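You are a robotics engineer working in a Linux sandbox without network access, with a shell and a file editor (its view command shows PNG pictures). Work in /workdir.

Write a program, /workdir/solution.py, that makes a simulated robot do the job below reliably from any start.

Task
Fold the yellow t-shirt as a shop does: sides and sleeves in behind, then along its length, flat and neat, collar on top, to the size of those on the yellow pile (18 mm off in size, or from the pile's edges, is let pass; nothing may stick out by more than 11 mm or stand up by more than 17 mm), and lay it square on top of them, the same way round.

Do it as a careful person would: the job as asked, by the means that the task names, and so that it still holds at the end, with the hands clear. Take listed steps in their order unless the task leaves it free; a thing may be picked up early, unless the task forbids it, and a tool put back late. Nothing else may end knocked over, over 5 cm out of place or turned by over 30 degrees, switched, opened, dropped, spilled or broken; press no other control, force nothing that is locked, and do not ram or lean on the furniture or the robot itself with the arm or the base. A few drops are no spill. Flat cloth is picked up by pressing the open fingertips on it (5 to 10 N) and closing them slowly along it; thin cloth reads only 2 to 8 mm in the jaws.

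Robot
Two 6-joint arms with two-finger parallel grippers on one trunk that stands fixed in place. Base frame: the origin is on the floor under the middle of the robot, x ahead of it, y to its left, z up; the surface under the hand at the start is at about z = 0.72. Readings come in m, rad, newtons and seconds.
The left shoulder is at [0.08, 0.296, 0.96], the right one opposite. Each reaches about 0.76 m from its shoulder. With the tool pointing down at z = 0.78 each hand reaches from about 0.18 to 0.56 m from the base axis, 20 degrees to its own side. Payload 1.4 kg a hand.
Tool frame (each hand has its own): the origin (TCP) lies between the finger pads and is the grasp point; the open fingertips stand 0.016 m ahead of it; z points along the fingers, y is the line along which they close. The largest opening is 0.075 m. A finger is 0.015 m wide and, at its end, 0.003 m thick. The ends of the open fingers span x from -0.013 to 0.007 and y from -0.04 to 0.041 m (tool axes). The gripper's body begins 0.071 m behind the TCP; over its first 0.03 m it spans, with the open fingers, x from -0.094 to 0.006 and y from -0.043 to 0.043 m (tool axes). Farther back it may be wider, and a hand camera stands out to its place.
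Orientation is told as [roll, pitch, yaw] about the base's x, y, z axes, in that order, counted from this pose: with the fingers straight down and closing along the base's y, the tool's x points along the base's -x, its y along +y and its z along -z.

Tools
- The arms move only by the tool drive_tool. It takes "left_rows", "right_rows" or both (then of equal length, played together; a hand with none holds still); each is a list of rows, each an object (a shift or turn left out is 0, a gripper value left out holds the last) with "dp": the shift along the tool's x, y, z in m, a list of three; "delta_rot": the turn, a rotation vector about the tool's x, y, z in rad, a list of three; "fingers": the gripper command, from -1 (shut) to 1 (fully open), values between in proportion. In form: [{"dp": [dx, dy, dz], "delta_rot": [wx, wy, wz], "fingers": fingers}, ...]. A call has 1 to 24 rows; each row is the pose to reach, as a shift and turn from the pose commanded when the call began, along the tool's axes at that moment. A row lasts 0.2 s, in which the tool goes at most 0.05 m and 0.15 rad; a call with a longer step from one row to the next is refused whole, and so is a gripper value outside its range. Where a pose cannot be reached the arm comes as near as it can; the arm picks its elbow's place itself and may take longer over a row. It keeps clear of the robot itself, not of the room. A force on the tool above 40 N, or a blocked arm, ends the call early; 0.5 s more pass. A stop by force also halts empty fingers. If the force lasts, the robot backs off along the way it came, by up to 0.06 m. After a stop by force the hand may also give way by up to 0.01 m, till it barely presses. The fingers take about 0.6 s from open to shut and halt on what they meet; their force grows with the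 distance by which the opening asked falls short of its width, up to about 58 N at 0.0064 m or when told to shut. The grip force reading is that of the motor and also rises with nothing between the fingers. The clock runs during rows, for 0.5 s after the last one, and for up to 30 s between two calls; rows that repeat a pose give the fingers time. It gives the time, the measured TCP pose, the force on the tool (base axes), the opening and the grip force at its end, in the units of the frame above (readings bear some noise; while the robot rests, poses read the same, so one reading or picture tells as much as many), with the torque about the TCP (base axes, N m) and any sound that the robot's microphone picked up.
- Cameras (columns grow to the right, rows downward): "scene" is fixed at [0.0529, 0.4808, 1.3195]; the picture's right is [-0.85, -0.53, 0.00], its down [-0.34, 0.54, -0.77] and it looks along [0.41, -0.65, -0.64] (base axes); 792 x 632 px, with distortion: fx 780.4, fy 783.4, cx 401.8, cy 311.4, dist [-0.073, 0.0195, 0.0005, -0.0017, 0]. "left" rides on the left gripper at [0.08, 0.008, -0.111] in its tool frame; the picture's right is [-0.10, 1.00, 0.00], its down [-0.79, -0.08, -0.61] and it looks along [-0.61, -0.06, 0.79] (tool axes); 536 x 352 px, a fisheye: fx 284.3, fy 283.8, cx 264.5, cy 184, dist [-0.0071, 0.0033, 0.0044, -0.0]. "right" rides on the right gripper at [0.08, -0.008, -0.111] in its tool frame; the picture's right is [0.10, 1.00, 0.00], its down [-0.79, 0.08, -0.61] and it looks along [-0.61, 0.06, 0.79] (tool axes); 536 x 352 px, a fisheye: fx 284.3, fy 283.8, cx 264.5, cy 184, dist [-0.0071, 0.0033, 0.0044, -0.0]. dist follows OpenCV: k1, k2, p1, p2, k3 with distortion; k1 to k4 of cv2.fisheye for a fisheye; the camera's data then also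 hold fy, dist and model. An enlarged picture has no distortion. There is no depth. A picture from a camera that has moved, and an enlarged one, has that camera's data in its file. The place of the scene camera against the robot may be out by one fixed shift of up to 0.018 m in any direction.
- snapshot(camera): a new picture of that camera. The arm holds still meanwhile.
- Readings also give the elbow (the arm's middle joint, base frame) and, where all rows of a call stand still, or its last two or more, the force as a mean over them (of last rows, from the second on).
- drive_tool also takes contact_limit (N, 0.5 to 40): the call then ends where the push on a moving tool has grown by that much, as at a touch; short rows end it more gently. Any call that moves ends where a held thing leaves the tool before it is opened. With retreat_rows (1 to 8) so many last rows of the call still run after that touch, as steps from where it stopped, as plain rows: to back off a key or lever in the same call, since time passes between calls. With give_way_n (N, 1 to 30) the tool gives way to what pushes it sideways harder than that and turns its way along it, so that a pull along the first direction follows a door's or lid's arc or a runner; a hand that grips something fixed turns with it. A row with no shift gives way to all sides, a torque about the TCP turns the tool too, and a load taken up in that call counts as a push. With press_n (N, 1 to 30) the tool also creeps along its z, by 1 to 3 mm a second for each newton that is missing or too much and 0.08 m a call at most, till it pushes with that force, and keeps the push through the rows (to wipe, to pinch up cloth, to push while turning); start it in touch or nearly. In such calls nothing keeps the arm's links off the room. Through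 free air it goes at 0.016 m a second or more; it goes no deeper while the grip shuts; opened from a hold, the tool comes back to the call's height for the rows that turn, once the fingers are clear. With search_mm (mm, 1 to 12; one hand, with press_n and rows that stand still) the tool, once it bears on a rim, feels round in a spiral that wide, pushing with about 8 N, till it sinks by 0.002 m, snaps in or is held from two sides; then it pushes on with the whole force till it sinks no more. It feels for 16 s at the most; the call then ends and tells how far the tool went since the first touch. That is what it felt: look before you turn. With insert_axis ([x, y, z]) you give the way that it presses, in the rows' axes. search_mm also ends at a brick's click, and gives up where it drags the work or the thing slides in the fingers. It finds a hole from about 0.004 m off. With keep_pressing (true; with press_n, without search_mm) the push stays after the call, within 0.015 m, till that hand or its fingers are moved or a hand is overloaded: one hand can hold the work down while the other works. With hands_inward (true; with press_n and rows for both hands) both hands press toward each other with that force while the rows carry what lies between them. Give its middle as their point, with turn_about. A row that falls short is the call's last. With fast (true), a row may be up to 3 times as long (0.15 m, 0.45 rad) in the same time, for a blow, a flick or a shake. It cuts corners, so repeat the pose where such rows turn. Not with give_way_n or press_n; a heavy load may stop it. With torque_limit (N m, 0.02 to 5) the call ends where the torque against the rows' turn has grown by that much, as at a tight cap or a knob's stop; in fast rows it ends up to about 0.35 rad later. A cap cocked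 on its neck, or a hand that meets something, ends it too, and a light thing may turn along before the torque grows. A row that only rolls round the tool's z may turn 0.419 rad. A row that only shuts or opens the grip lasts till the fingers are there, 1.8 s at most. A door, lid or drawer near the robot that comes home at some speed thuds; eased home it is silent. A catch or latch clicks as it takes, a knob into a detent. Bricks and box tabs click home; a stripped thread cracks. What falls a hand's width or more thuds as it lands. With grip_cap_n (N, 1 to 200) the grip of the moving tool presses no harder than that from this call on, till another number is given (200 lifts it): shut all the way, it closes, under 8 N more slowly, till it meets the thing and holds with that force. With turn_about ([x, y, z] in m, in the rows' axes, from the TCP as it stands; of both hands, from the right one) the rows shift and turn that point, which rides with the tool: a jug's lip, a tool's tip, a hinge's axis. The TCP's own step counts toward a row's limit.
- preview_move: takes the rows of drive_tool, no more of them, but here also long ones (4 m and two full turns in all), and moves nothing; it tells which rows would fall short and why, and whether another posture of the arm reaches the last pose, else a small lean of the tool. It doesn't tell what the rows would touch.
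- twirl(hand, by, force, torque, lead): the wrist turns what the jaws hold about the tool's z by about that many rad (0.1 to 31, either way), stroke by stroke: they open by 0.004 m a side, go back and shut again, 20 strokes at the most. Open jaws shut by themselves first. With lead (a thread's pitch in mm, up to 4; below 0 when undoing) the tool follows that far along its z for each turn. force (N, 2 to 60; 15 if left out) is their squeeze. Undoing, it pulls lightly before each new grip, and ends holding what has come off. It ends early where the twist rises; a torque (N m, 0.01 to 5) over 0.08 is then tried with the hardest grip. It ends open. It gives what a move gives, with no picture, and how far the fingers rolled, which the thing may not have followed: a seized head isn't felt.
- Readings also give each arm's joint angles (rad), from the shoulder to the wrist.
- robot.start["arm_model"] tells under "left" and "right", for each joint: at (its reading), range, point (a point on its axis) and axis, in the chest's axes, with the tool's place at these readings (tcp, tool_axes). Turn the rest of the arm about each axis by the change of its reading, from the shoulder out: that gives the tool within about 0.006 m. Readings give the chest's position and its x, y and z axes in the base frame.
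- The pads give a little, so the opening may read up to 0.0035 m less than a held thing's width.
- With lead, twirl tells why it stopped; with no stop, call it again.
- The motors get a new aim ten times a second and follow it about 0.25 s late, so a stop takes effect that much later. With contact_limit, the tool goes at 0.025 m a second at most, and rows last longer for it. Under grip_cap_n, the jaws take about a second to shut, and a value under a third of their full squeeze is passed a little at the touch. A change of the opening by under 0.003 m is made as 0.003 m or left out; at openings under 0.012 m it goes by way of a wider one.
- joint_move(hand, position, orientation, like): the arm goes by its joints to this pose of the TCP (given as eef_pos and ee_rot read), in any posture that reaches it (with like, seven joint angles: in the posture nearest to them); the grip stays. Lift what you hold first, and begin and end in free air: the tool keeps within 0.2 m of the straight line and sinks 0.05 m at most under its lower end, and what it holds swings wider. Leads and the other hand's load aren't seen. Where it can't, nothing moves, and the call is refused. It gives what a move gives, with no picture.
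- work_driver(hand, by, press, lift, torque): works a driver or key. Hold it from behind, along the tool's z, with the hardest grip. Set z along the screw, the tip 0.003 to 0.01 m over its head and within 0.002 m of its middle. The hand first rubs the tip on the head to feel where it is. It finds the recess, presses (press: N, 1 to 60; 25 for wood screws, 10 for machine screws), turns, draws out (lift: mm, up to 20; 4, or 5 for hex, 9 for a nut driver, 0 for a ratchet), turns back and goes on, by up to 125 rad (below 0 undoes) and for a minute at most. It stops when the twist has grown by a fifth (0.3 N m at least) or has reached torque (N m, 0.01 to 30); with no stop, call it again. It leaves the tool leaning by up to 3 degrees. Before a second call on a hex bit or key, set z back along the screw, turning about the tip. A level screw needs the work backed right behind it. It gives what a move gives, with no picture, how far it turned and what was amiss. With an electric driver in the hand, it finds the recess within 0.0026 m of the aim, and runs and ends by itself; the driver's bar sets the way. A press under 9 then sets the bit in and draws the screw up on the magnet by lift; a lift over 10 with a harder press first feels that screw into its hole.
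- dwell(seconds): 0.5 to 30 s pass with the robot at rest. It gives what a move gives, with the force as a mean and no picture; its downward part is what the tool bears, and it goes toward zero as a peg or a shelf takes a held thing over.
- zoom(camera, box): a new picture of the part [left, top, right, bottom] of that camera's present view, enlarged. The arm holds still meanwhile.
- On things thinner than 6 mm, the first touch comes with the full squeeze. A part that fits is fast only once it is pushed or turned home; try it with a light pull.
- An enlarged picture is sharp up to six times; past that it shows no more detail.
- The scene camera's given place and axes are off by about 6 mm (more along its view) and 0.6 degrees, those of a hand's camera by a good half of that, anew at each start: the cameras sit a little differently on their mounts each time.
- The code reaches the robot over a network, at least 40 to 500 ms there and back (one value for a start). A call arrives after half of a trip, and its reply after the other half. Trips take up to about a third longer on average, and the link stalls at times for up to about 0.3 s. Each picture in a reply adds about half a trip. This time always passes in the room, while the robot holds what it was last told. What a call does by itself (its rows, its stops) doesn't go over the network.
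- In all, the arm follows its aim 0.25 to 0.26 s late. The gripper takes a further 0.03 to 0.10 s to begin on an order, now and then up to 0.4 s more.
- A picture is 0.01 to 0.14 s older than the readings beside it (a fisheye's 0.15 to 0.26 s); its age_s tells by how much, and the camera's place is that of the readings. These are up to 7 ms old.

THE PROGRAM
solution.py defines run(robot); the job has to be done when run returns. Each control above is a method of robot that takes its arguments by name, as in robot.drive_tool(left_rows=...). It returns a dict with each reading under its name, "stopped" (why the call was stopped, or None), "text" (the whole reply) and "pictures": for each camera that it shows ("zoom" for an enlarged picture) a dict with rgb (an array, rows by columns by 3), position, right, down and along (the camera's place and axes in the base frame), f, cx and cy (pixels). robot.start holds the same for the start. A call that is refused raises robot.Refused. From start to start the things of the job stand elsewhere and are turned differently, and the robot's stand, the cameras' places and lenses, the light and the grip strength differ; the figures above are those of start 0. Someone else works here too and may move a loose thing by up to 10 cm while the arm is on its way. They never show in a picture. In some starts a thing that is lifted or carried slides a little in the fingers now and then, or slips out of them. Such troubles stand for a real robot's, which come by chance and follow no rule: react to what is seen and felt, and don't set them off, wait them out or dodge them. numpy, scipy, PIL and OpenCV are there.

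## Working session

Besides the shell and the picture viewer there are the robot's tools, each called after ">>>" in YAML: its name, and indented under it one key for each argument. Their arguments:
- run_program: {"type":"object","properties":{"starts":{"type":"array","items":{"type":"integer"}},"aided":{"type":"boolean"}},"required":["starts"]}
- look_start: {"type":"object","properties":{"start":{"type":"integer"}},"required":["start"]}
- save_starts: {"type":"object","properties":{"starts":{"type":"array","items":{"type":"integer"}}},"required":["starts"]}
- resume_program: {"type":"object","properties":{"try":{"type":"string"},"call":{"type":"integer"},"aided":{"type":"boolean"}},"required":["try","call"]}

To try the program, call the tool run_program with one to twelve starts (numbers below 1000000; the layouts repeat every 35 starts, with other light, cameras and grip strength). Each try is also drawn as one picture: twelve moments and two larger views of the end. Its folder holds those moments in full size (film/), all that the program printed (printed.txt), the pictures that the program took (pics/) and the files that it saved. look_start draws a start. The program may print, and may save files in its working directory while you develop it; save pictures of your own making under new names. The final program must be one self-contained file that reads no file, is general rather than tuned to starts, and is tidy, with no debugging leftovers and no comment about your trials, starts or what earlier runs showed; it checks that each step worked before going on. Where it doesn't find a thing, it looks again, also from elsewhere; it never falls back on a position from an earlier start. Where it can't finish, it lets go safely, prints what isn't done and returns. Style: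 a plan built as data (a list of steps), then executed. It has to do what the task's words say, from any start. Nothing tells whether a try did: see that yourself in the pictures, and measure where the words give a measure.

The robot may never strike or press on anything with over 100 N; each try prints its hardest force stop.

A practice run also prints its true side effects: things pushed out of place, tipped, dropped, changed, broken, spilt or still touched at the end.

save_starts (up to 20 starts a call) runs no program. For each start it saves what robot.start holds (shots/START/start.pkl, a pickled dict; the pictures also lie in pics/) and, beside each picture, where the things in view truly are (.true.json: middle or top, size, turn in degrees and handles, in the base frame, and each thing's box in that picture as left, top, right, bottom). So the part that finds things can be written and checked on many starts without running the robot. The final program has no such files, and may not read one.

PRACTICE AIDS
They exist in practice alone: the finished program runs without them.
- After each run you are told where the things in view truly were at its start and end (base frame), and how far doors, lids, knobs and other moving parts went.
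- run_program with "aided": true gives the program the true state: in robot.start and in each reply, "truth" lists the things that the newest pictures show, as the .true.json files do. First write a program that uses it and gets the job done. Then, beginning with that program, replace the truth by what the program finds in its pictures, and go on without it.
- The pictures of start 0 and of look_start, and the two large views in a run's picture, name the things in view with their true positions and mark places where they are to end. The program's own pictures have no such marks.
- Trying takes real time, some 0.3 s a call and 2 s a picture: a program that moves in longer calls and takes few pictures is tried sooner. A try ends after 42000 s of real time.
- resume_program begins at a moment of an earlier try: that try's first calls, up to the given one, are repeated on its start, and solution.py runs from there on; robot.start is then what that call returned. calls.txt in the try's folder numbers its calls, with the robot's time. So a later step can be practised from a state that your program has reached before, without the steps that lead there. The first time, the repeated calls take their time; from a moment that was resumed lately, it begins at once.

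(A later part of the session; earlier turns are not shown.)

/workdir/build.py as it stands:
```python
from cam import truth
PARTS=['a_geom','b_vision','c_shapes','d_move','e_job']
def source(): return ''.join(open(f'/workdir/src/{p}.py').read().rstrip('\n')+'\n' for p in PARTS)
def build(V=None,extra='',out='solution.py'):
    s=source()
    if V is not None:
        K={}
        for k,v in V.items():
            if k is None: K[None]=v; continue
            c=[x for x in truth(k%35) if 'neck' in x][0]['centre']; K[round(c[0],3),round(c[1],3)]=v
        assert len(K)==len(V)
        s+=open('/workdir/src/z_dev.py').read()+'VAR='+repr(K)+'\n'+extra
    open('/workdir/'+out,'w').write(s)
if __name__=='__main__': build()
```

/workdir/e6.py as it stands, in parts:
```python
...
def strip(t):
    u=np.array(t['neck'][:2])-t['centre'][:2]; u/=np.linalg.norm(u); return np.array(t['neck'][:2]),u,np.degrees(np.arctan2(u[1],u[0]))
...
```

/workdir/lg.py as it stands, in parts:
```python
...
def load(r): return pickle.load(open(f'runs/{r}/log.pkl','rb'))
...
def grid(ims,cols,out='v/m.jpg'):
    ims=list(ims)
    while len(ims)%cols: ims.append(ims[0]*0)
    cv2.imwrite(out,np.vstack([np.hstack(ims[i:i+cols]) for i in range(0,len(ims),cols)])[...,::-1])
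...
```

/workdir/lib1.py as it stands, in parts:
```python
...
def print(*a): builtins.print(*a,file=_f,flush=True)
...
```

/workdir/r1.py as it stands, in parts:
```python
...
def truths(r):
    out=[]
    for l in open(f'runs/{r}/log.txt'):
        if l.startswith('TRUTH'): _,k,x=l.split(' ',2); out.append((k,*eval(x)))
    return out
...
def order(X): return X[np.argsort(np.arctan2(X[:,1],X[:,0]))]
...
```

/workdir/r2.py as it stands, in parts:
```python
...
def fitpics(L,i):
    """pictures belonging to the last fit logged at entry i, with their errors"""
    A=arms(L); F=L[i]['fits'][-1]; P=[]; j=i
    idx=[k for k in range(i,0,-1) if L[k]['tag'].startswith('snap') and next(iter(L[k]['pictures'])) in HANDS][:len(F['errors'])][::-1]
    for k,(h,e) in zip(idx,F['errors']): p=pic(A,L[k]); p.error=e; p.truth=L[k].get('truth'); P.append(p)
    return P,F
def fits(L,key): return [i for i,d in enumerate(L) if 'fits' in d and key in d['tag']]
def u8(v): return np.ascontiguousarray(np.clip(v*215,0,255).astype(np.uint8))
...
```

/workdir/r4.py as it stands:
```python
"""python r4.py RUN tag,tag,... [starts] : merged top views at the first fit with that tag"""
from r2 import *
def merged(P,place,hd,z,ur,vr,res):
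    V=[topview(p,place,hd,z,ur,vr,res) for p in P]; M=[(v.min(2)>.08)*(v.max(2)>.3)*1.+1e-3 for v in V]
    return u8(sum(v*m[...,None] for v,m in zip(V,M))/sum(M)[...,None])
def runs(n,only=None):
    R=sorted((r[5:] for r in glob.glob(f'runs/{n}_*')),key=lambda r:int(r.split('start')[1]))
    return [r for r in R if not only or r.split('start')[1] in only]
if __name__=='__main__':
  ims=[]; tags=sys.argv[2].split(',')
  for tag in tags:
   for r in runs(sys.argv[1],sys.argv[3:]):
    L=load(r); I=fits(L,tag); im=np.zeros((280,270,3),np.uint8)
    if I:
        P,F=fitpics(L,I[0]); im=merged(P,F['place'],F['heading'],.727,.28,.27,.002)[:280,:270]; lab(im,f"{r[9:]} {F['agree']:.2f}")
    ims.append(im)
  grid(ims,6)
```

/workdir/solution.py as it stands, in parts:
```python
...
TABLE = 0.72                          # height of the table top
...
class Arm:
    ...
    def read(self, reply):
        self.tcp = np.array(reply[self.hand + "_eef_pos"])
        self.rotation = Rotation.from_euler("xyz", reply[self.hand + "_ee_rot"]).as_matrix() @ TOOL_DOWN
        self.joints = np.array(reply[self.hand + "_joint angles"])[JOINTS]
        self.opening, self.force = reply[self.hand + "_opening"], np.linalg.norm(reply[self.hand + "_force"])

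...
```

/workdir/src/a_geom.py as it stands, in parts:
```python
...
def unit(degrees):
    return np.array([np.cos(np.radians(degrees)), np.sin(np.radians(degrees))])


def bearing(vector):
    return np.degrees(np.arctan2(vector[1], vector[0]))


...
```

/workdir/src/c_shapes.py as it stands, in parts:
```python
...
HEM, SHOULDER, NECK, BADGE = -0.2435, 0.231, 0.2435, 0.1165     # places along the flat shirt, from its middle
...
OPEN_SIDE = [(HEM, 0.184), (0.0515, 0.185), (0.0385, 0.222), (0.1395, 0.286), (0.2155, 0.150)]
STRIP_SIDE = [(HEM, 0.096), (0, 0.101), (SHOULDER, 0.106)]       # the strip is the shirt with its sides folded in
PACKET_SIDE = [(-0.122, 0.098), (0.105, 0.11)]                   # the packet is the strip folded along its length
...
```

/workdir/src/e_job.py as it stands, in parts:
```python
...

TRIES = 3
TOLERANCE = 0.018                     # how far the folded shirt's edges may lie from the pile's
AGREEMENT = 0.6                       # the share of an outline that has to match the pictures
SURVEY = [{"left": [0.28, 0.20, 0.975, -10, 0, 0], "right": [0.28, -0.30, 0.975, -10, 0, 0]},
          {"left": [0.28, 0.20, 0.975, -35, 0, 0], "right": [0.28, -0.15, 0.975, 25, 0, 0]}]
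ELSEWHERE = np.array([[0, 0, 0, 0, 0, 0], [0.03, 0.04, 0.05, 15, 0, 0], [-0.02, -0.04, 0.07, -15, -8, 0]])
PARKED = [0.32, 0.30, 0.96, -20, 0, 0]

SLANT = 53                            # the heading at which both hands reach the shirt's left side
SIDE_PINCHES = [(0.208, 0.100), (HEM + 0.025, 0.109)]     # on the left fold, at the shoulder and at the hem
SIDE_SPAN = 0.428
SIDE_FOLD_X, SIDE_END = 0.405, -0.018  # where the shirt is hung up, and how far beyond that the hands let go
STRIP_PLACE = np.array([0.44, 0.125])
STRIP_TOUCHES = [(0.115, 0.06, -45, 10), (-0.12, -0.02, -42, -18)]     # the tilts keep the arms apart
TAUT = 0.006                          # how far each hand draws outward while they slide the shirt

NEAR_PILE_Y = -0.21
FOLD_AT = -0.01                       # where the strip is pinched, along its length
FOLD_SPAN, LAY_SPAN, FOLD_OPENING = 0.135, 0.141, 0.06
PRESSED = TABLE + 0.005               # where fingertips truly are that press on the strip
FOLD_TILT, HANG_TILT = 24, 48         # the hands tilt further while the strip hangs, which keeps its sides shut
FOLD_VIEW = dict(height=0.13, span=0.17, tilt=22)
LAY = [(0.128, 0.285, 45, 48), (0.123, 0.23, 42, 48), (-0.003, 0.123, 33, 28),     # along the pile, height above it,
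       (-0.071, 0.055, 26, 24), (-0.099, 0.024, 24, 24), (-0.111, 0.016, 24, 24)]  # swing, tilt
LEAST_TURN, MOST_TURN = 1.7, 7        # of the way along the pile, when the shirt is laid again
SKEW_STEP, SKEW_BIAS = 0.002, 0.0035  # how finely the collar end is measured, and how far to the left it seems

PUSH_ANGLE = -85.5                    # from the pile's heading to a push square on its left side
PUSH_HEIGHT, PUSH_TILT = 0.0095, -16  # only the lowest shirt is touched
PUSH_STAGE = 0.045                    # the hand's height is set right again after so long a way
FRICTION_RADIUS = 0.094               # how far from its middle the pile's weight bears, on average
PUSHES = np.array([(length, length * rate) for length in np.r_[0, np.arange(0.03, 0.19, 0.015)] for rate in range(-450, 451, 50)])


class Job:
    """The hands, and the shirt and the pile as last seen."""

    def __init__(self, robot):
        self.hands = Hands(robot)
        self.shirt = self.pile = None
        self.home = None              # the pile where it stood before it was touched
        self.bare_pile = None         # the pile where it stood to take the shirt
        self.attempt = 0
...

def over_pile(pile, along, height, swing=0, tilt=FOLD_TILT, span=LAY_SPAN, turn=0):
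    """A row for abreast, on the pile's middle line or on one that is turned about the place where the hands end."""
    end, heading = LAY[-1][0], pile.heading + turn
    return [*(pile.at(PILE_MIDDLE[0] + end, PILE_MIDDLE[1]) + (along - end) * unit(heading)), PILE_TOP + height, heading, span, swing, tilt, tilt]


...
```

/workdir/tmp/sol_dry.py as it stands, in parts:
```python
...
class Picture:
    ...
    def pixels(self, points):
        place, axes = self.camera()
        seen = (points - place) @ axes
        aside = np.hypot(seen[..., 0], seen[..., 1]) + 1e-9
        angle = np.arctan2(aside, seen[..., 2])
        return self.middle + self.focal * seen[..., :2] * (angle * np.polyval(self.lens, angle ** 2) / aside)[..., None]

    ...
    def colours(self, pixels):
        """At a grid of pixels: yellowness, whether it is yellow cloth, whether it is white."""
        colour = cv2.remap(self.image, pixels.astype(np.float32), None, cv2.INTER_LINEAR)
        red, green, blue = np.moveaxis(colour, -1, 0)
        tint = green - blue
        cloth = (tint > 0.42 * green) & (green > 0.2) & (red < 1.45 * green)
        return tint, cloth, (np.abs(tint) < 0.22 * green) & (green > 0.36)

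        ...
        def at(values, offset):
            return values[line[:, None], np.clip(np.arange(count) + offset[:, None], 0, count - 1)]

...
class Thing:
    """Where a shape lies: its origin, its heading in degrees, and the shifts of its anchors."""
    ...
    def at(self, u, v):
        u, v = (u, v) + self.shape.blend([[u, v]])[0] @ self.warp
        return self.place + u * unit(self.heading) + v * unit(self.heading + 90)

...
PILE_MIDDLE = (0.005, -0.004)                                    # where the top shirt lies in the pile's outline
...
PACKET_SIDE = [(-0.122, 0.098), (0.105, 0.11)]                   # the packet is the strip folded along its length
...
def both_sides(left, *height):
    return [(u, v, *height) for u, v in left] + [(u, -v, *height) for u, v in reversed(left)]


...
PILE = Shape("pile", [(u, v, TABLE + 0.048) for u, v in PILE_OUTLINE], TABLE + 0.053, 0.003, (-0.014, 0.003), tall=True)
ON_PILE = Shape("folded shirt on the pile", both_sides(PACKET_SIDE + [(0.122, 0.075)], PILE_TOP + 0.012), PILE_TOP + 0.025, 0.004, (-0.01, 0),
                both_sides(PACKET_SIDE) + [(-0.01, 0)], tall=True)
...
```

```bash
cd /workdir; cat src/x_lays.py mk21.py; ls r4*.py; head -30 r44.py; diff old/src038/e_job.py old/src040/e_job.py
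```

```text
PATHS = [LAY, [(0.165, 0.285, 45), (0.16, 0.195, 42), (0.07, 0.16, 36), (-0.02, 0.095, 30), (-0.071, 0.05, 26), (-0.099, 0.024, 24), (-0.111, 0.016, 24)]]
def fold_onto_pile2(job):
    hands = job.hands
    def on_strip(height, swing=0, span=FOLD_SPAN, tilt=FOLD_TILT):
        point, heading = job.strip_axis()
        return [*(point + (FOLD_AT - BADGE) * unit(heading)), STRIP.top + height, heading, span, swing, tilt, tilt]
    def on_pile(along, height, swing=0, span=FOLD_SPAN, tilt=FOLD_TILT):
        return [*job.pile.at(along + PILE_MIDDLE[0], PILE_MIDDLE[1]), PILE_TOP + height, job.pile.heading, span, swing, tilt, tilt]
    def carry(waypoints, count):
        hands.carry(abreast(curve(waypoints, count), facing=True))
    def way(drag, early, taut):
        path = PATHS[drag]
        share = (lambda h: np.interp(h, [0.1, 0.19 if drag else 0.23], [0, 1])) if early else (lambda h: min(h / 0.125, 1))
        return [on_pile(a, h, s, FOLD_SPAN + 0.008 * taut, FOLD_TILT + HANG_TILT * share(h)) for a, h, s in path]
    hands.move(abreast(on_pile(-0.03, **FOLD_VIEW), facing=True), FOLD_OPENING)
    job.pile = job.look_again(job.pile)
    errors_at_pile = [arm.error.copy() for arm in hands.arms.values()]
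    hands.move(abreast(on_strip(**FOLD_VIEW), facing=True))
    job.shirt = job.look_again(job.shirt)
    hands.move(abreast(on_strip(0.04), facing=True))
    job.pinch(abreast(on_strip(0), facing=True), FOLD_OPENING, 12, plumb=True)
    tilt = FOLD_TILT + HANG_TILT
    lifted = on_strip(0.07, 4, tilt=FOLD_TILT + HANG_TILT / 4)
    hanging = np.add(on_strip(0.32, 32, tilt=tilt), [0.03, -0.06, 0, (job.pile.heading - job.shirt.heading) / 2, 0, 0, 0, 0])
    for arm, error in zip(hands.arms.values(), errors_at_pile):
        error[-1] += PRESSED - arm.tip()[2]
    carry([on_strip(0), lifted], 4)
    for arm, error in zip(hands.arms.values(), errors_at_pile):
        arm.error = error
    for i, variant in enumerate(LAYS):
        lay = way(*variant)
        if i: carry([way(*LAYS[i - 1])[-1], *way(0, 0, variant[2])[-3:1:-1], lay[0]], 15)
        else: carry([lifted, on_strip(0.16, 12, tilt=tilt), hanging, lay[0]], 17)
        carry(lay[:3], 10)
        hands.follow(abreast(curve(lay[2:], 10 + 2 * variant[0]), facing=True))
        mark(job, 'lay%d%d%d' % variant, ('scene',))
    job.pile = Thing(ON_PILE, job.bare_pile.at(*PILE_MIDDLE), job.bare_pile.heading)
fold_onto_pile2.__name__ = 'fold_onto_pile'
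_E0 = EXTRA
SCENE_AFTER = ()
def EXTRA():
    _E0()
    i = next(i for i, s in enumerate(PLAN) if s.action is fold_onto_pile)
    PLAN[i] = PLAN[i]._replace(action=fold_onto_pile2); del PLAN[-1]
from build import *
import sys
A=[(0,0,0),(1,1,0),(0,1,1),(1,0,1)]; B=[(1,0,0),(0,1,0),(0,0,1),(1,1,1)]
rot=lambda L,k:L[k:]+L[:k]
V={1543:rot(A,0),1440:rot(A,1),1519:rot(A,3),1066:rot(A,2),1474:rot(B,0),1523:rot(B,1),1502:rot(B,3),1463:rot(B,2),1290:rot(A,1),1107:rot(B,0),1566:rot(A,3),1049:rot(B,3)}
V={s:dict(LAYS=v) for s,v in V.items()}
X=open('src/x_extra.py').read()+open('src/x_lays.py').read()
if sys.argv[1:]==['dry']:
    import dry
    for s in (26,34):
        build({None:V[1543]},X,'tmp/sol_dry.py'); dry.dry(s,'/workdir/tmp/sol_dry.py'); print(''.join(l[:150]+'\n' for l in open('tmp/log.txt') if 'ORI' in l or 'TROUBLE' in l or 'Error' in l))
else: build(V,X); print(sorted(V))
r4.py
r40.py
r41.py
r42.py
r43.py
r44.py
r45.py
r46.py
r47.py
r48.py
r49.py
from r4 import *
ims=[]
for r in runs('040',sys.argv[1:]):
    L=load(r)
    for d in L:
        if d.get('after')=='fold_onto_pile/follow' and 'scene' not in d['pictures']:
            h=next(iter(d['pictures'])); ims.append(lab(np.ascontiguousarray(d['pictures'][h]['rgb']),f"{r[9:]} {h}"))
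    d=next(d for d in L if d.get('mark')=='fold_onto_pile'); ims.append(cv2.copyMakeBorder(cv2.resize(d['pictures']['scene']['rgb'],(441,352),interpolation=cv2.INTER_AREA),0,0,0,95,0))
grid(ims,3)
19c19
< TAUT = 0.015                          # how much the hands draw apart while they slide the shirt
---
> TAUT = 0.006                          # how far each hand draws outward while they slide the shirt
23,24c23,25
< FOLD_SPAN, FOLD_OPENING = 0.135, 0.06
< FOLD_TILT, HANG_TILT = 24, 24         # the hands tilt further while the strip hangs, which keeps its sides shut
---
> FOLD_SPAN, LAY_SPAN, FOLD_OPENING = 0.135, 0.141, 0.06
> PRESSED = TABLE + 0.005               # where fingertips truly are that press on the strip
> FOLD_TILT, HANG_TILT = 24, 48         # the hands tilt further while the strip hangs, which keeps its sides shut
26,27c27,28
< LAY = [(0.128, 0.285, 45), (0.123, 0.23, 42), (-0.003, 0.123, 33),     # along the pile, height above it, swing
<        (-0.071, 0.055, 26), (-0.099, 0.024, 24), (-0.111, 0.016, 24)]
---
> LAY = [(0.128, 0.285, 45, 48), (0.123, 0.23, 42, 48), (-0.003, 0.123, 33, 28),     # along the pile, height above it,
>        (-0.071, 0.055, 26, 24), (-0.099, 0.024, 24, 24), (-0.111, 0.016, 24, 24)]  # swing, tilt
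95c96
<                 point = stage.at(u * (1 + TAUT * k), v * (1 + TAUT * k))
---
>                 point = stage.at(u, v) + TAUT * k * unit(stage.heading + bearing((u, v)))
102c103
<         """A point on the middle line of the strip, abreast of the badge, and that line's heading."""
---
>         """A point on the middle line of the strip's collar half, abreast of the badge, and that line's heading."""
104c105
<         near, far = ((shirt.at(u, v) + shirt.at(u, -v)) / 2 for u, v in (STRIP_SIDE[0], STRIP_SIDE[-1]))
---
>         near, far = ((shirt.at(u, v) + shirt.at(u, -v)) / 2 for u, v in STRIP_SIDE[1:])
255c256
<     def on_strip(height, swing=0, span=FOLD_SPAN, tilt=FOLD_TILT):
---
>     def on_strip(height, swing=0, tilt=FOLD_TILT, span=FOLD_SPAN):
259c260
<     def on_pile(along, height, swing=0, span=FOLD_SPAN, tilt=FOLD_TILT):
---
>     def on_pile(along, height, swing=0, tilt=FOLD_TILT, span=LAY_SPAN):
267c268
<     errors_at_pile = [arm.error for arm in hands.arms.values()]
---
>     errors_at_pile = [arm.error.copy() for arm in hands.arms.values()]
272,275c273,277
<     tilt = FOLD_TILT + HANG_TILT
<     lifted = on_strip(0.07, 4, tilt=FOLD_TILT + HANG_TILT / 4)
<     hanging = np.add(on_strip(0.32, 32, tilt=tilt), [0.03, -0.06, 0, (job.pile.heading - job.shirt.heading) / 2, 0, 0, 0, 0])
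<     lay = [on_pile(along, height, swing, tilt=FOLD_TILT + HANG_TILT * min(height / 0.125, 1)) for along, height, swing in LAY]
---
>     lifted = on_strip(0.07, 4, tilt=FOLD_TILT + 6)
>     hanging = np.add(on_strip(0.32, 32, tilt=HANG_TILT), [0.03, -0.06, 0, (job.pile.heading - job.shirt.heading) / 2, 0, 0, 0, 0])
>     lay = [on_pile(*waypoint) for waypoint in LAY]
>     for arm, error in zip(hands.arms.values(), errors_at_pile):
>         error[-1] += PRESSED - arm.tip()[2]
279c281
<     carry([lifted, on_strip(0.16, 12, tilt=tilt), hanging, lay[0]], 17)
---
>     carry([lifted, on_strip(0.16, 12, tilt=HANG_TILT), hanging, lay[0]], 17)
```

```bash
cd /workdir; cat > r52.py <<'E'
from r4 import *
X=[];Y=[];S=runs('039')
for i,r in enumerate(S):
    n=0; out=[]
    for k,t,pl in truths(r):
        if k.startswith('lay') and t and pl:
            o,h=np.array(pl[-1][0][:2]),pl[-1][1]; C=order(loc(t['corners'],o,h))*1e3
            y=[C[2,1]-C[1,1],C[3,1]-C[0,1],t['top_z']*1e3,(C[2,0]+C[1,0])/2]; v=[int(c) for c in k[3:]]
            X.append(np.r_[v,n,np.eye(len(S))[i]]); Y.append(y); n+=1; out.append(k[3:]+' %d %d %d'%tuple(y[:3]))
    print(r[9:],' | '.join(out))
X=np.array(X);Y=np.array(Y); B=np.linalg.lstsq(X,Y,rcond=None)[0]; res=(Y-X@B); sd=np.sqrt((res**2).sum(0)/(len(X)-X.shape[1]))
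print('rows: drag early taut nth; cols: shoulder near top u'); print(np.round(B[:4],1)); print('se',np.round(np.sqrt(np.diag(np.linalg.inv(X.T@X)))[:4,None]*sd,1))
# all runs: strip vs packet shoulder width
for n in ('028','030','031','032','033','034','035','036','037','038','040','041'):
    R=[]
    for r in runs(n):
        row={}
        try: T=truths(r)
        except Exception: continue
        for k,t,pl in T:
            if not t: continue
            if k=='turn_strip':
                nk=np.array(t['neck'][:2]); c=np.array(t['centre'][:2]); h=bearing(nk-c); C=order(loc(t['corners'],nk,h))*1e3; row['s']=C[2,1]-C[1,1]
            if k in('lay','fold_onto_pile') and pl and 'l' not in row:
                o,h=np.array(pl[-1][0][:2]),pl[-1][1]; C=order(loc(t['corners'],o,h))*1e3; row['l']=(C[2,1]-C[1,1],C[3,1]-C[0,1])
        if len(row)==2: R.append([row['s'],*row['l']])
    if len(R)>3: R=np.array(R); print(n,len(R),np.round(np.median(R,0)),np.round(R.std(0)),'slope %.2f'%np.polyfit(R[:,0],R[:,1],1)[0])
E
python r52.py
```

```text
1049 111 212 209 821 | 100 216 205 820 | 010 213 203 820 | 001 213 210 819
1066 011 217 197 817 | 101 211 194 821 | 000 207 191 820 | 110 172 187 817
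1107 100 195 185 818 | 010 205 181 818 | 001 206 191 817 | 111 210 189 817
1290 110 218 205 820 | 011 216 210 819 | 101 232 212 821 | 000 222 206 820
1440 110 227 203 821 | 011 223 209 820 | 101 228 202 818 | 000 224 198 821
1463 001 220 216 819 | 111 232 219 817 | 100 224 211 820 | 010 233 212 817
1474 100 220 193 821 | 010 224 197 818 | 001 218 204 819 | 111 206 197 821
1502 111 215 204 824 | 100 215 203 823 | 010 212 203 823 | 001 215 207 823
1519 101 235 193 821 | 000 234 191 822 | 110 248 193 819 | 011 250 195 819
1523 010 239 194 822 | 001 239 199 823 | 111 255 200 823 | 100 255 193 825
1543 000 203 189 821 | 110 215 193 820 | 011 212 194 817 | 101 213 192 821
1566 101 223 208 820 | 000 228 203 820 | 110 236 201 819 | 011 232 209 818
rows: drag early taut nth; cols: shoulder near top u
[[ 0.5 -0.9  0.6 -2.9]
 [ 1.1  0.3 -1.1  0.4]
 [ 2.   5.  -0.4 -0.1]
 [ 0.7 -0.2 -0.2  0.1]]
se [[2.5 0.6 0.3 1. ]
 [2.5 0.6 0.3 0.9]
 [2.5 0.6 0.3 0.9]
 [1.1 0.3 0.1 0.4]]
028 12 [203. 224. 198.] [14. 17. 11.] slope 0.54
030 12 [200. 222. 198.] [13. 12. 11.] slope 0.36
034 12 [197. 214. 188.] [13.  9.  8.] slope 0.07
036 10 [197. 219. 193.] [ 7. 14.  8.] slope -0.03
038 12 [200. 216. 193.] [11. 11. 10.] slope 0.39
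040 12 [205. 225. 200.] [ 8. 10. 11.] slope 0.04
041 12 [195. 222. 196.] [ 8. 10.  9.] slope 0.28
```

```bash
cd /workdir; python r14.py 041; cat r14.py; python - <<'E'
from r4 import *
for r in runs('041'):
    k,t,pl=[x for x in truths(r) if x[0]=='leave_shirt'][0]
    print(r[9:],t)
    break
E
```

```text
"""python r14.py RUN [starts]: side views, rectified onto the vertical plane through the pile's axis"""
from r4 import *
ims=[]
for r in runs(sys.argv[1],sys.argv[2:]):
    L=load(r); A=arms(L); T=[x for x in truths(r) if x[0]=='leave_shirt']
    if not T: continue
    k,t,pl=T[0]; o,h=np.array(pl[-1][0][:2]),pl[-1][1]
    for i,d in enumerate(L):
        if d.get('after')=='side':
            p=pic(A,d); F=[F for e in L[:i] for F in e.get('fits',[]) if any(hh=='left' for hh,_ in F['errors'])][-1]
            p.error=[e for hh,e in F['errors'] if hh=='left'][-1]
            u,z=np.meshgrid(np.arange(-.16,.16,.0006),np.arange(.85,.70,-.0006))
            xy=o+u[...,None]*unit(h)+.085*unit(h+90)
            px=p.pixels(np.dstack([xy,z])).astype(np.float32)
            im=cv2.remap(np.ascontiguousarray(d['pictures']['left']['rgb']),px,None,cv2.INTER_CUBIC)
            im=np.clip(im*(200/np.percentile(im,90)),0,255).astype(np.uint8)
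            ims.append(lab(im,f"{r[9:]} {t['top_z']}"))
grid(ims,3)
1049 {'name': 'yellow t-shirt', 'centre': [0.365, -0.206, 0.795], 'corners': [[0.472, -0.323, 0.79], [0.495, -0.109, 0.791], [0.271, -0.092, 0.802], [0.24, -0.296, 0.803]], 'top_z': 0.817, 'own_corners': [[0.482, -0.156, 0.786], [0.44, -0.244, 0.792], [0.408, -0.25, 0.8], [0.413, -0.242, 0.811]], 'lies_open': 0.3, 'neck': [0.492, -0.221, 0.783]}
```

View /workdir/v/m.jpg

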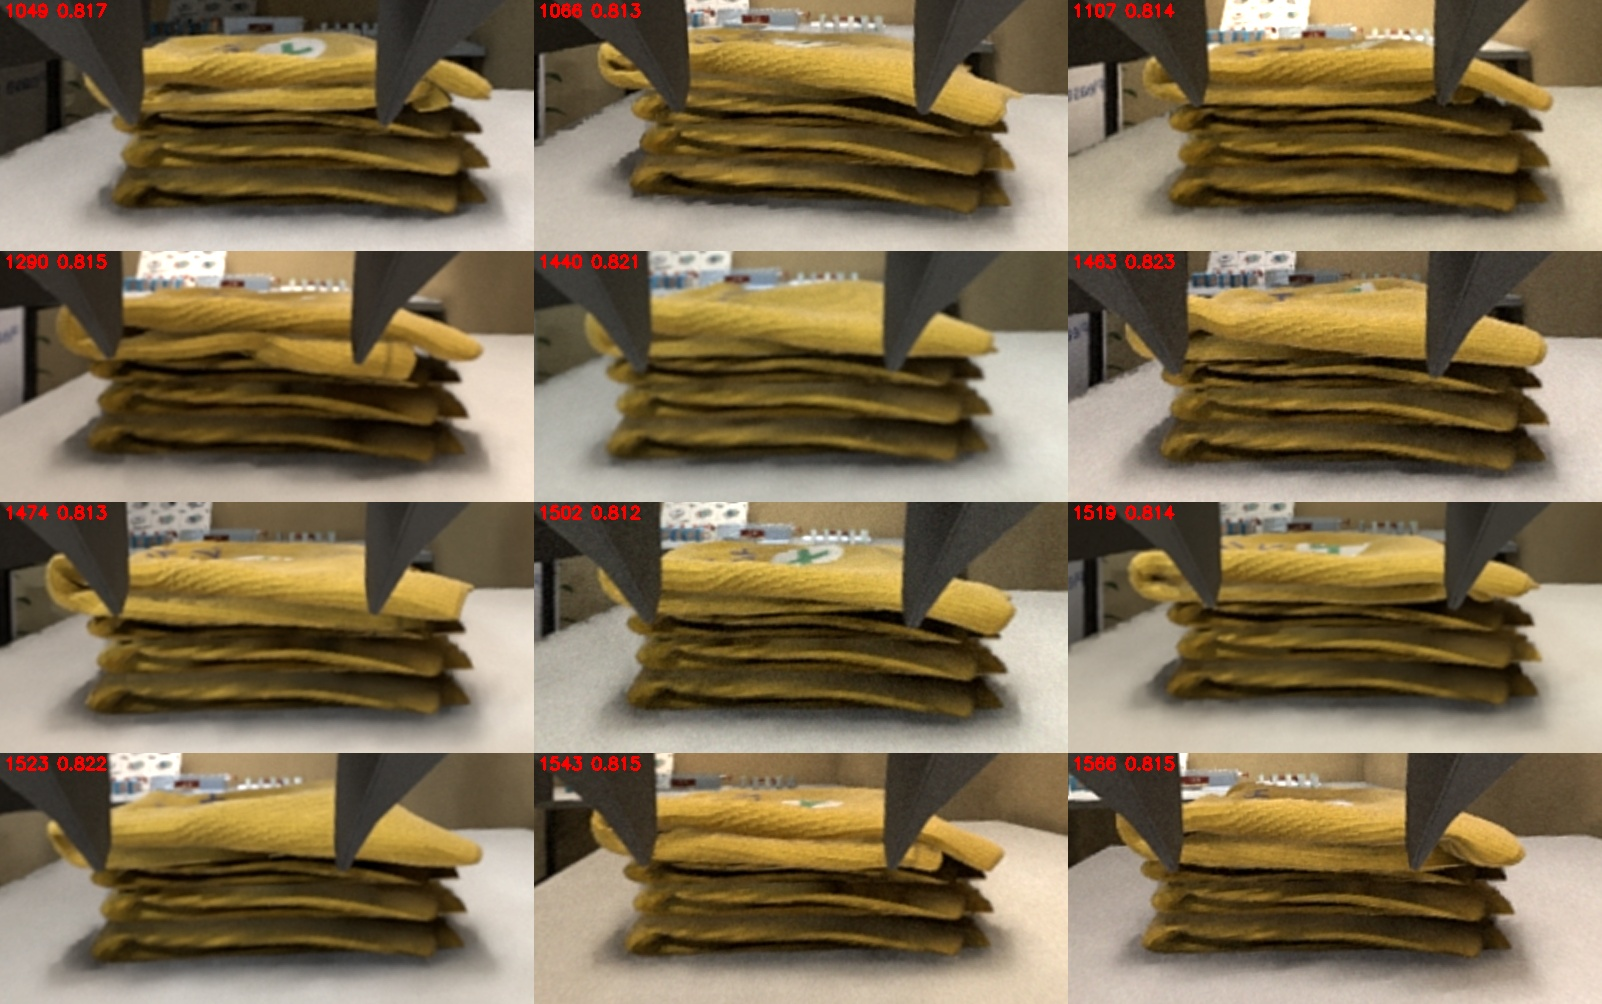

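```bash
cd /workdir; mkdir -p old/src041; cp src/*.py old/src041/; ls runs/041_start1049 runs/041_start1049/film | head -50; cat runs/041_start1049/printed.txt; cat runs/041_start*/printed.txt | sort | uniq -c; grep -h TROUBLE runs/041_start*/log.txt | sort | uniq -c; python - <<'E'
from r4 import *
# what the final check saw
for r in runs('041'):
    L=load(r); I=fits(L,'shirt_is_on_pile'); F=L[I[0]]['fits'][-1]
    B=[F2 for d in L if 'pile_is_near' in d['tag'] for F2 in d.get('fits',[])][-1]; bp=Thing(PILE,B['place'],B['heading']); aim=Thing(ON_PILE,bp.at(*PILE_MIDDLE),bp.heading)
    t=Thing(ON_PILE,F['place'],F['heading'],F['warp']); sh=np.array([t.at(*c)-aim.at(*c) for c in both_sides(PACKET_SIDE)])
    C=np.array([t.at(*c) for c in both_sides(PACKET_SIDE)]); k,tt,pl=[x for x in truths(r) if x[0]=='leave_shirt'][0]; o,h=np.array(pl[-1][0][:2]),pl[-1][1]; T=order(loc(tt['corners'],o,h))*1e3
    print(r[9:],[round((sh[i]+sh[i-1])@unit(aim.heading+90*i)/2*1e3) for i in range(4)],'seen W sh %d near %d'%(np.linalg.norm(C[1]-C[2])*1e3,np.linalg.norm(C[0]-C[3])*1e3),'true %d %d'%(T[2,1]-T[1,1],T[3,1]-T[0,1]),F['n'],round(F['agree'],2))
E
```

```text
runs/041_start1049:
calls.txt
film
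film.png
log.pkl
log.txt
pics
printed.txt
solution.py

runs/041_start1049/film:
00_0s.png
01_17s.png
02_36s.png
03_54s.png
04_68s.png
05_82s.png
06_99s.png
07_117s.png
08_139s.png
09_149s.png
10_181s.png
11_202s.png
      1 TROUBLE the strip does not lie straight ahead
1049 [8, 13, -4, 1] seen W sh 230 near 214 true 215 206 62 0.98
1066 [6, 0, -1, 8] seen W sh 238 near 195 true 231 178 69 1.0
1107 [3, 7, 0, 2] seen W sh 232 near 202 true 222 187 61 1.0
1290 [8, 17, -4, 2] seen W sh 240 near 213 true 224 196 58 1.0
1440 [2, 11, -2, -1] seen W sh 228 near 207 true 220 199 56 0.93
1463 [7, 13, -8, 3] seen W sh 228 near 218 true 222 215 55 0.93
1474 [4, 19, 3, -1] seen W sh 251 near 201 true 245 191 66 1.0
1502 [1, 17, 3, 6] seen W sh 251 near 210 true 236 202 65 1.0
1519 [-6, 16, 10, -7] seen W sh 239 near 193 true 226 180 63 1.0
1523 [7, 16, -8, -7] seen W sh 226 near 208 true 225 201 56 0.89
1543 [3, 13, 0, 0] seen W sh 241 near 200 true 215 181 60 1.0
1566 [2, 23, 4, -1] seen W sh 253 near 206 true 250 204 59 0.97
```

```bash
cd /workdir; cat > r53.py <<'E'
"""outline width along the packet against the truth corners"""
from r4 import *
ims=[];W=[]
for r in runs(sys.argv[1]):
    L=load(r); I=fits(L,'shirt_is_on_pile'); P,F=fitpics(L,I[0]); p=P[0]
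    B=[F2 for d in L if 'pile_is_near' in d['tag'] for F2 in d.get('fits',[])][-1]; p.error=dict(B['errors'])['right']
    k,t,pl=[x for x in truths(r) if x[0]=='leave_shirt'][0]; o,h=np.array(pl[-1][0][:2]),pl[-1][1]; C=order(loc(t['corners'],o,h))
    u,v=np.meshgrid(np.arange(.16,-.16,-.0006),np.arange(.16,-.16,-.0006),indexing='ij')
    z=np.interp(u,[-.1,.04,.11],[C[[0,3],2].mean(),.798,C[[1,2],2].mean()])
    px=p.pixels(np.dstack([o+u[...,None]*unit(h)+v[...,None]*unit(h+90),z])); tint,cloth,white=p.colours(px)
    im=cv2.remap(u8(p.image) if p.image.max()<5 else p.image,px.astype(np.float32),None,cv2.INTER_LINEAR)
    w=[]
    for uu in(-.09,-.06,-.03,0,.03,.06,.08,.1):
        i=int((.16-uu)/.0006); vs=v[i][cloth[i]]; w.append((vs.max()-vs.min())*1e3 if len(vs) else np.nan)
    for c in C: cv2.circle(im,(int((.16-c[1])/.0006),int((.16-c[0])/.0006)),4,(255,0,0),-1)
    W.append([*w,(C[3,1]-C[0,1])*1e3,(C[2,1]-C[1,1])*1e3]); print(r[9:],np.round(W[-1]),'z',np.round(C[:,2],3)); ims.append(lab(np.ascontiguousarray(im[:500]),r[9:]))
print(np.round(np.nanmean(W,0)),np.round(np.nanstd(W,0))); W=np.array(W); print('max - corner',np.round(np.nanmax(W[:,:8],1)-W[:,-1]))
grid(ims[:6]+ims[9:],3)
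E
python r53.py 038 | tail -2; python r53.py 041
```

```text
[203. 208. 212. 216. 220. 222. 214. 194. 195. 217.] [10.  7.  7.  6.  5.  7. 14. 27. 13. 11.]
max - corner [ 4.  7. 18.  5. 16. -2. -4. 11. 11. -1. 23. 11.]
1049 [214. 219. 220. 221. 223. 223. 226. 208. 206. 215.] z [0.8 0.8 0.8 0.8]
1066 [196. 203. 207. 214. 221. 226. 228. 230. 178. 232.] z [0.8 0.8 0.8 0.8]
1107 [199. 208. 211. 215. 220. 226. 232. 233. 188. 223.] z [0.8 0.8 0.8 0.8]
1290 [216. 223. 224. 228. 230. 233. 229. 197. 197. 224.] z [0.8 0.8 0.8 0.8]
1440 [212. 214. 215. 220. 219. 226. 220. 194. 200. 221.] z [0.8 0.8 0.8 0.8]
1463 [215. 220. 221. 224. 223. 222. 221. 190. 215. 223.] z [0.8 0.8 0.8 0.8]
1474 [208. 214. 223. 230. 238. 245. 241. 191. 191. 246.] z [0.8 0.8 0.8 0.8]
1502 [216. 221. 229. 235. 241. 243. 241. 236. 202. 236.] z [0.8 0.8 0.8 0.8]
1519 [198. 200. 206. 214. 221. 229. 226. 195. 180. 226.] z [0.8 0.8 0.8 0.8]
1523 [214. 214. 215. 215. 218. 224. 193.  42. 202. 225.] z [0.8 0.8 0.8 0.8]
1543 [203. 211. 216. 222. 227. 234. 230. 220. 182. 215.] z [0.8 0.8 0.8 0.8]
1566 [217. 225. 230. 236. 245. 251. 203. 172. 204. 251.] z [0.8 0.8 0.8 0.8]
[209. 214. 218. 223. 227. 232. 224. 192. 195. 228.] [ 7.  7.  7.  8.  9.  9. 13. 49. 11. 11.]
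max - corner [10. -2. 10.  8.  5.  1. -1.  7.  3. -1. 19.  1.]
```

View /workdir/v/m.jpg

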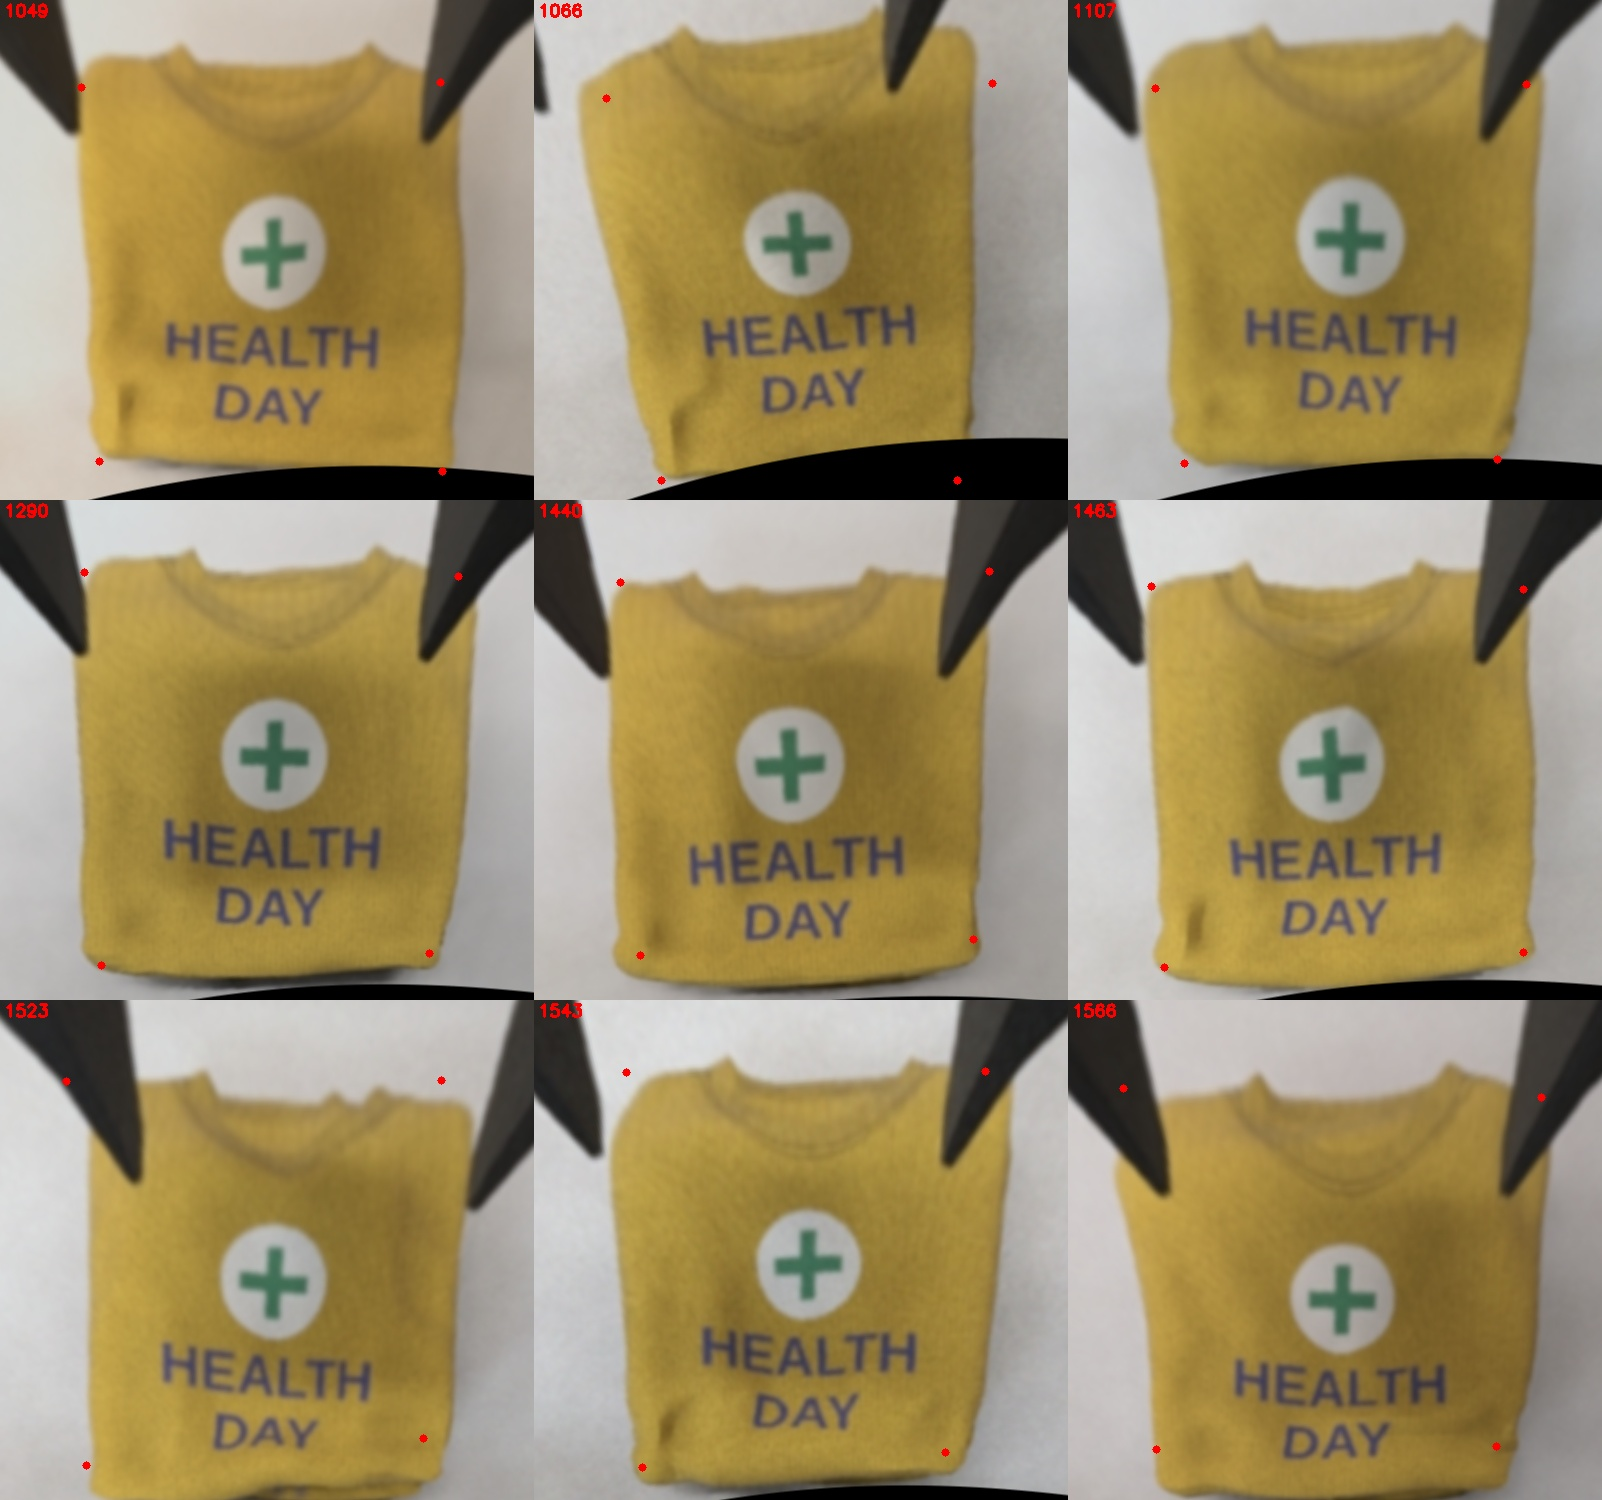

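```bash
cd /workdir; python - <<'E'
def sub(path,*pairs):
    s=open(path).read()
    for a,b in pairs:
        assert s.count(a)==1,(a,s.count(a)); s=s.replace(a,b)
    open(path,'w').write(s)
s=open('src/e_job.py').read()
a=s.index('TRIES = 3'); b=s.index('class Job:')
s=s[:a]+'''TRIES = 3
TOLERANCE = 0.018                     # how far the folded shirt's edges may lie from the pile's
AGREEMENT = 0.6                       # the share of an outline that has to match the pictures
SURVEY = [{"left": [0.28, 0.20, 0.975, -10, 0, 0], "right": [0.28, -0.30, 0.975, -10, 0, 0]},
          {"left": [0.28, 0.20, 0.975, -35, 0, 0], "right": [0.28, -0.15, 0.975, 25, 0, 0]}]
ELSEWHERE = np.array([[0, 0, 0, 0, 0, 0], [0.03, 0.04, 0.05, 15, 0, 0], [-0.02, -0.04, 0.07, -15, -8, 0]])
PARKED = [0.32, 0.30, 0.96, -20, 0, 0]

SLANT = 53                            # the heading at which both hands reach the shirt's left side
SIDE_PINCHES = [(0.208, 0.094), (HEM + 0.025, 0.107)]                  # on the left fold: shoulder and hem
SIDE_SPAN = 0.428                     # between the hands while they hold that fold
SIDE_FOLD_X = 0.405                   # where the shirt is hung up
SIDE_END = -0.018                     # how far beyond that the hands let go
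STRIP_PLACE = np.array([0.44, 0.125])
STRIP_TOUCHES = [(0.115, 0.06, -45, 10), (-0.12, -0.02, -42, -18)]     # the tilts keep the arms apart
TAUT = 0.006                          # how far each hand draws outward while they slide the shirt

NEAR_PILE_Y = -0.21
FOLD_AT = -0.01                       # where the strip is pinched, along its length
FOLD_SPAN, FOLD_OPENING = 0.135, 0.06
PRESSED = TABLE + 0.005               # where fingertips truly are that press on the strip
FOLD_TILT, HANG_TILT = 24, 48         # the hands tilt further while the strip hangs, which keeps its sides shut
FOLD_VIEW = dict(height=0.13, span=0.17, tilt=22)
LAY = [  # along the pile, height above it, swing, tilt, span
    (0.128, 0.285, 45, HANG_TILT, FOLD_SPAN),
    (0.123, 0.230, 42, HANG_TILT, FOLD_SPAN),
    (-0.003, 0.123, 33, 28, 0.139),
    (-0.071, 0.055, 26, FOLD_TILT, 0.141),
    (-0.099, 0.024, 24, FOLD_TILT, 0.141),
    (-0.111, 0.016, 24, FOLD_TILT, 0.141),
]
LEAST_TURN, MOST_TURN = 2.4, 7        # of that way, when the shirt has to be laid again
SKEW_STEP = 0.002                     # how finely the collar end is measured
SKEW_BIAS = 0.0025                    # how much further to the left it seems than it is

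PUSH_ANGLE = -85.5                    # from the pile's heading to a push square on its left side
PUSH_HEIGHT, PUSH_TILT = 0.009, -16   # only the lowest shirt is touched
PUSH_STAGE = 0.045                    # the hand's height is set right again after so long a way
FRICTION_RADIUS = 0.094               # how far from its middle the pile's weight bears, on average
PUSHES = np.array([(length, length * rate) for length in np.r_[0, np.arange(0.03, 0.19, 0.015)]
                   for rate in range(-450, 451, 50)])


'''+s[b:]
open('src/e_job.py','w').write(s)
sub('src/e_job.py',('tilt=FOLD_TILT, span=LAY_SPAN, turn=0','tilt=FOLD_TILT, span=FOLD_SPAN, turn=0'))
sub('src/c_shapes.py',('(SHOULDER, 0.106)]','(SHOULDER, 0.103)]'))
sub('build.py',("def source(): return ''.join(open(f'/workdir/src/{p}.py').read().rstrip('\\n')+'\\n' for p in PARTS)","def source(): return '\\n\\n\\n'.join(open(f'/workdir/src/{p}.py').read().strip('\\n') for p in PARTS)+'\\n'"))
E
python build.py; awk 'length>130{print FILENAME": "FNR": "length}' solution.py | wc -l; awk 'length>130{print FILENAME":"FNR": "$0}' src/[a-e]_*.py; python -m pyflakes solution.py 2>&1 | head
```

```text
19
src/b_vision.py:85:                 edge += [(a + (b - a) * k / length, normal, False) for k in np.linspace(0.006, length - 0.006, int(length / 0.012))]
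src/b_vision.py:132:     x, y = np.meshgrid(np.arange(area[0] - margin, area[1] + margin + cell, cell), np.arange(area[2] - margin, area[3] + margin + cell, cell))
src/b_vision.py:149:     slots = [(size + 9 * HANDS.index(p.arm.hand) + np.arange(9), size + 18 + 9 * i + np.arange(9)) for i, p in enumerate(pictures)]
src/b_vision.py:155:         return Thing(shape, guess.place + unknown[:2], guess.heading + np.degrees(unknown[2]), guess.warp + unknown[3:size].reshape(-1, 2))
src/c_shapes.py:12: PILE_OUTLINE = [(-0.106, 0.090), (-0.052, 0.098), (0.024, 0.103), (0.090, 0.103), (0.123, 0.072), (0.120, -0.050), (0.113, -0.090),
src/c_shapes.py:26: ON_PILE = Shape("folded shirt on the pile", both_sides(PACKET_SIDE + [(0.122, 0.075)], PILE_TOP + 0.012), PILE_TOP + 0.025, 0.004, (-0.01, 0),
src/d_move.py:58:             count = 1 + int(max(max(np.linalg.norm(shift) / ROW_SHIFT, np.linalg.norm(turn) / ROW_TURN) for *_, shift, turn in steps))
src/d_move.py:59:             stages += [[(p0 + shift * k, r0 @ turned(turn * k)) for p0, r0, shift, turn in steps] for k in np.arange(1, count + 1) / count]
src/d_move.py:65:             self.drive({arm.hand: [{"dp": (r0.T @ (stage[i][0] - p0)).tolist(), "delta_rot": rotvec(r0.T @ stage[i][1]).tolist(), **grip}
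src/d_move.py:66:                                    for stage, grip in zip(chunk, grips[first:])] for i, (arm, (p0, r0)) in enumerate(zip(arms, begin))}, **options)
src/e_job.py:75:             guess = search(pictures, expected.shape, (x - 0.13, x + 0.13, y - 0.13, y + 0.13), expected.heading + np.arange(-42, 43, 6))
src/e_job.py:83:         self.shirt = self.find(self.shirt, {"left": [0.30, y + 0.17, 0.965, -15, 0, 0], "right": [0.28, min(y - 0.17, -0.1), 0.965, 22, 0, 0]})
src/e_job.py:86:         self.pile = self.find(self.pile, {"right": [*self.pile.at(-0.05, 0), self.pile.shape.top + 0.19, self.pile.heading, 0, 0]})
src/e_job.py:106:             stage = Thing(shirt.shape, shirt.place + (place - shirt.place) * k ** delay, shirt.heading + (heading - shirt.heading) * k, shirt.warp)
src/e_job.py:245:     begin, way = np.r_[pile.place, PILE_TOP, pile.heading, 0, 0], np.r_[goal.place - pile.place, 0, goal.heading - pile.heading, 0, 0]
src/e_job.py:262:     return [*(pile.at(PILE_MIDDLE[0] + end, PILE_MIDDLE[1]) + (along - end) * unit(heading)), PILE_TOP + height, heading, span, swing, tilt, tilt]
src/e_job.py:320:     hands.carry(abreast(curve([lifted, on_strip(0.16, 12, tilt=HANG_TILT), hanging, over_pile(job.pile, *LAY[0])], 17), facing=True))
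src/e_job.py:366:         return Thing(pile.shape, pile.place + k * length * unit(pile.heading + k * turn / 2 + PUSH_ANGLE), pile.heading + k * turn)
src/e_job.py:382:         hands.follow({"right": curve([here + np.r_[back * unit(here[3]), up, 0, 0, 0] for back, up in ((0, 0), (0.03, 0.01), (0.04, 0.14))], 7)})
python3.13: No module named pyflakes
```

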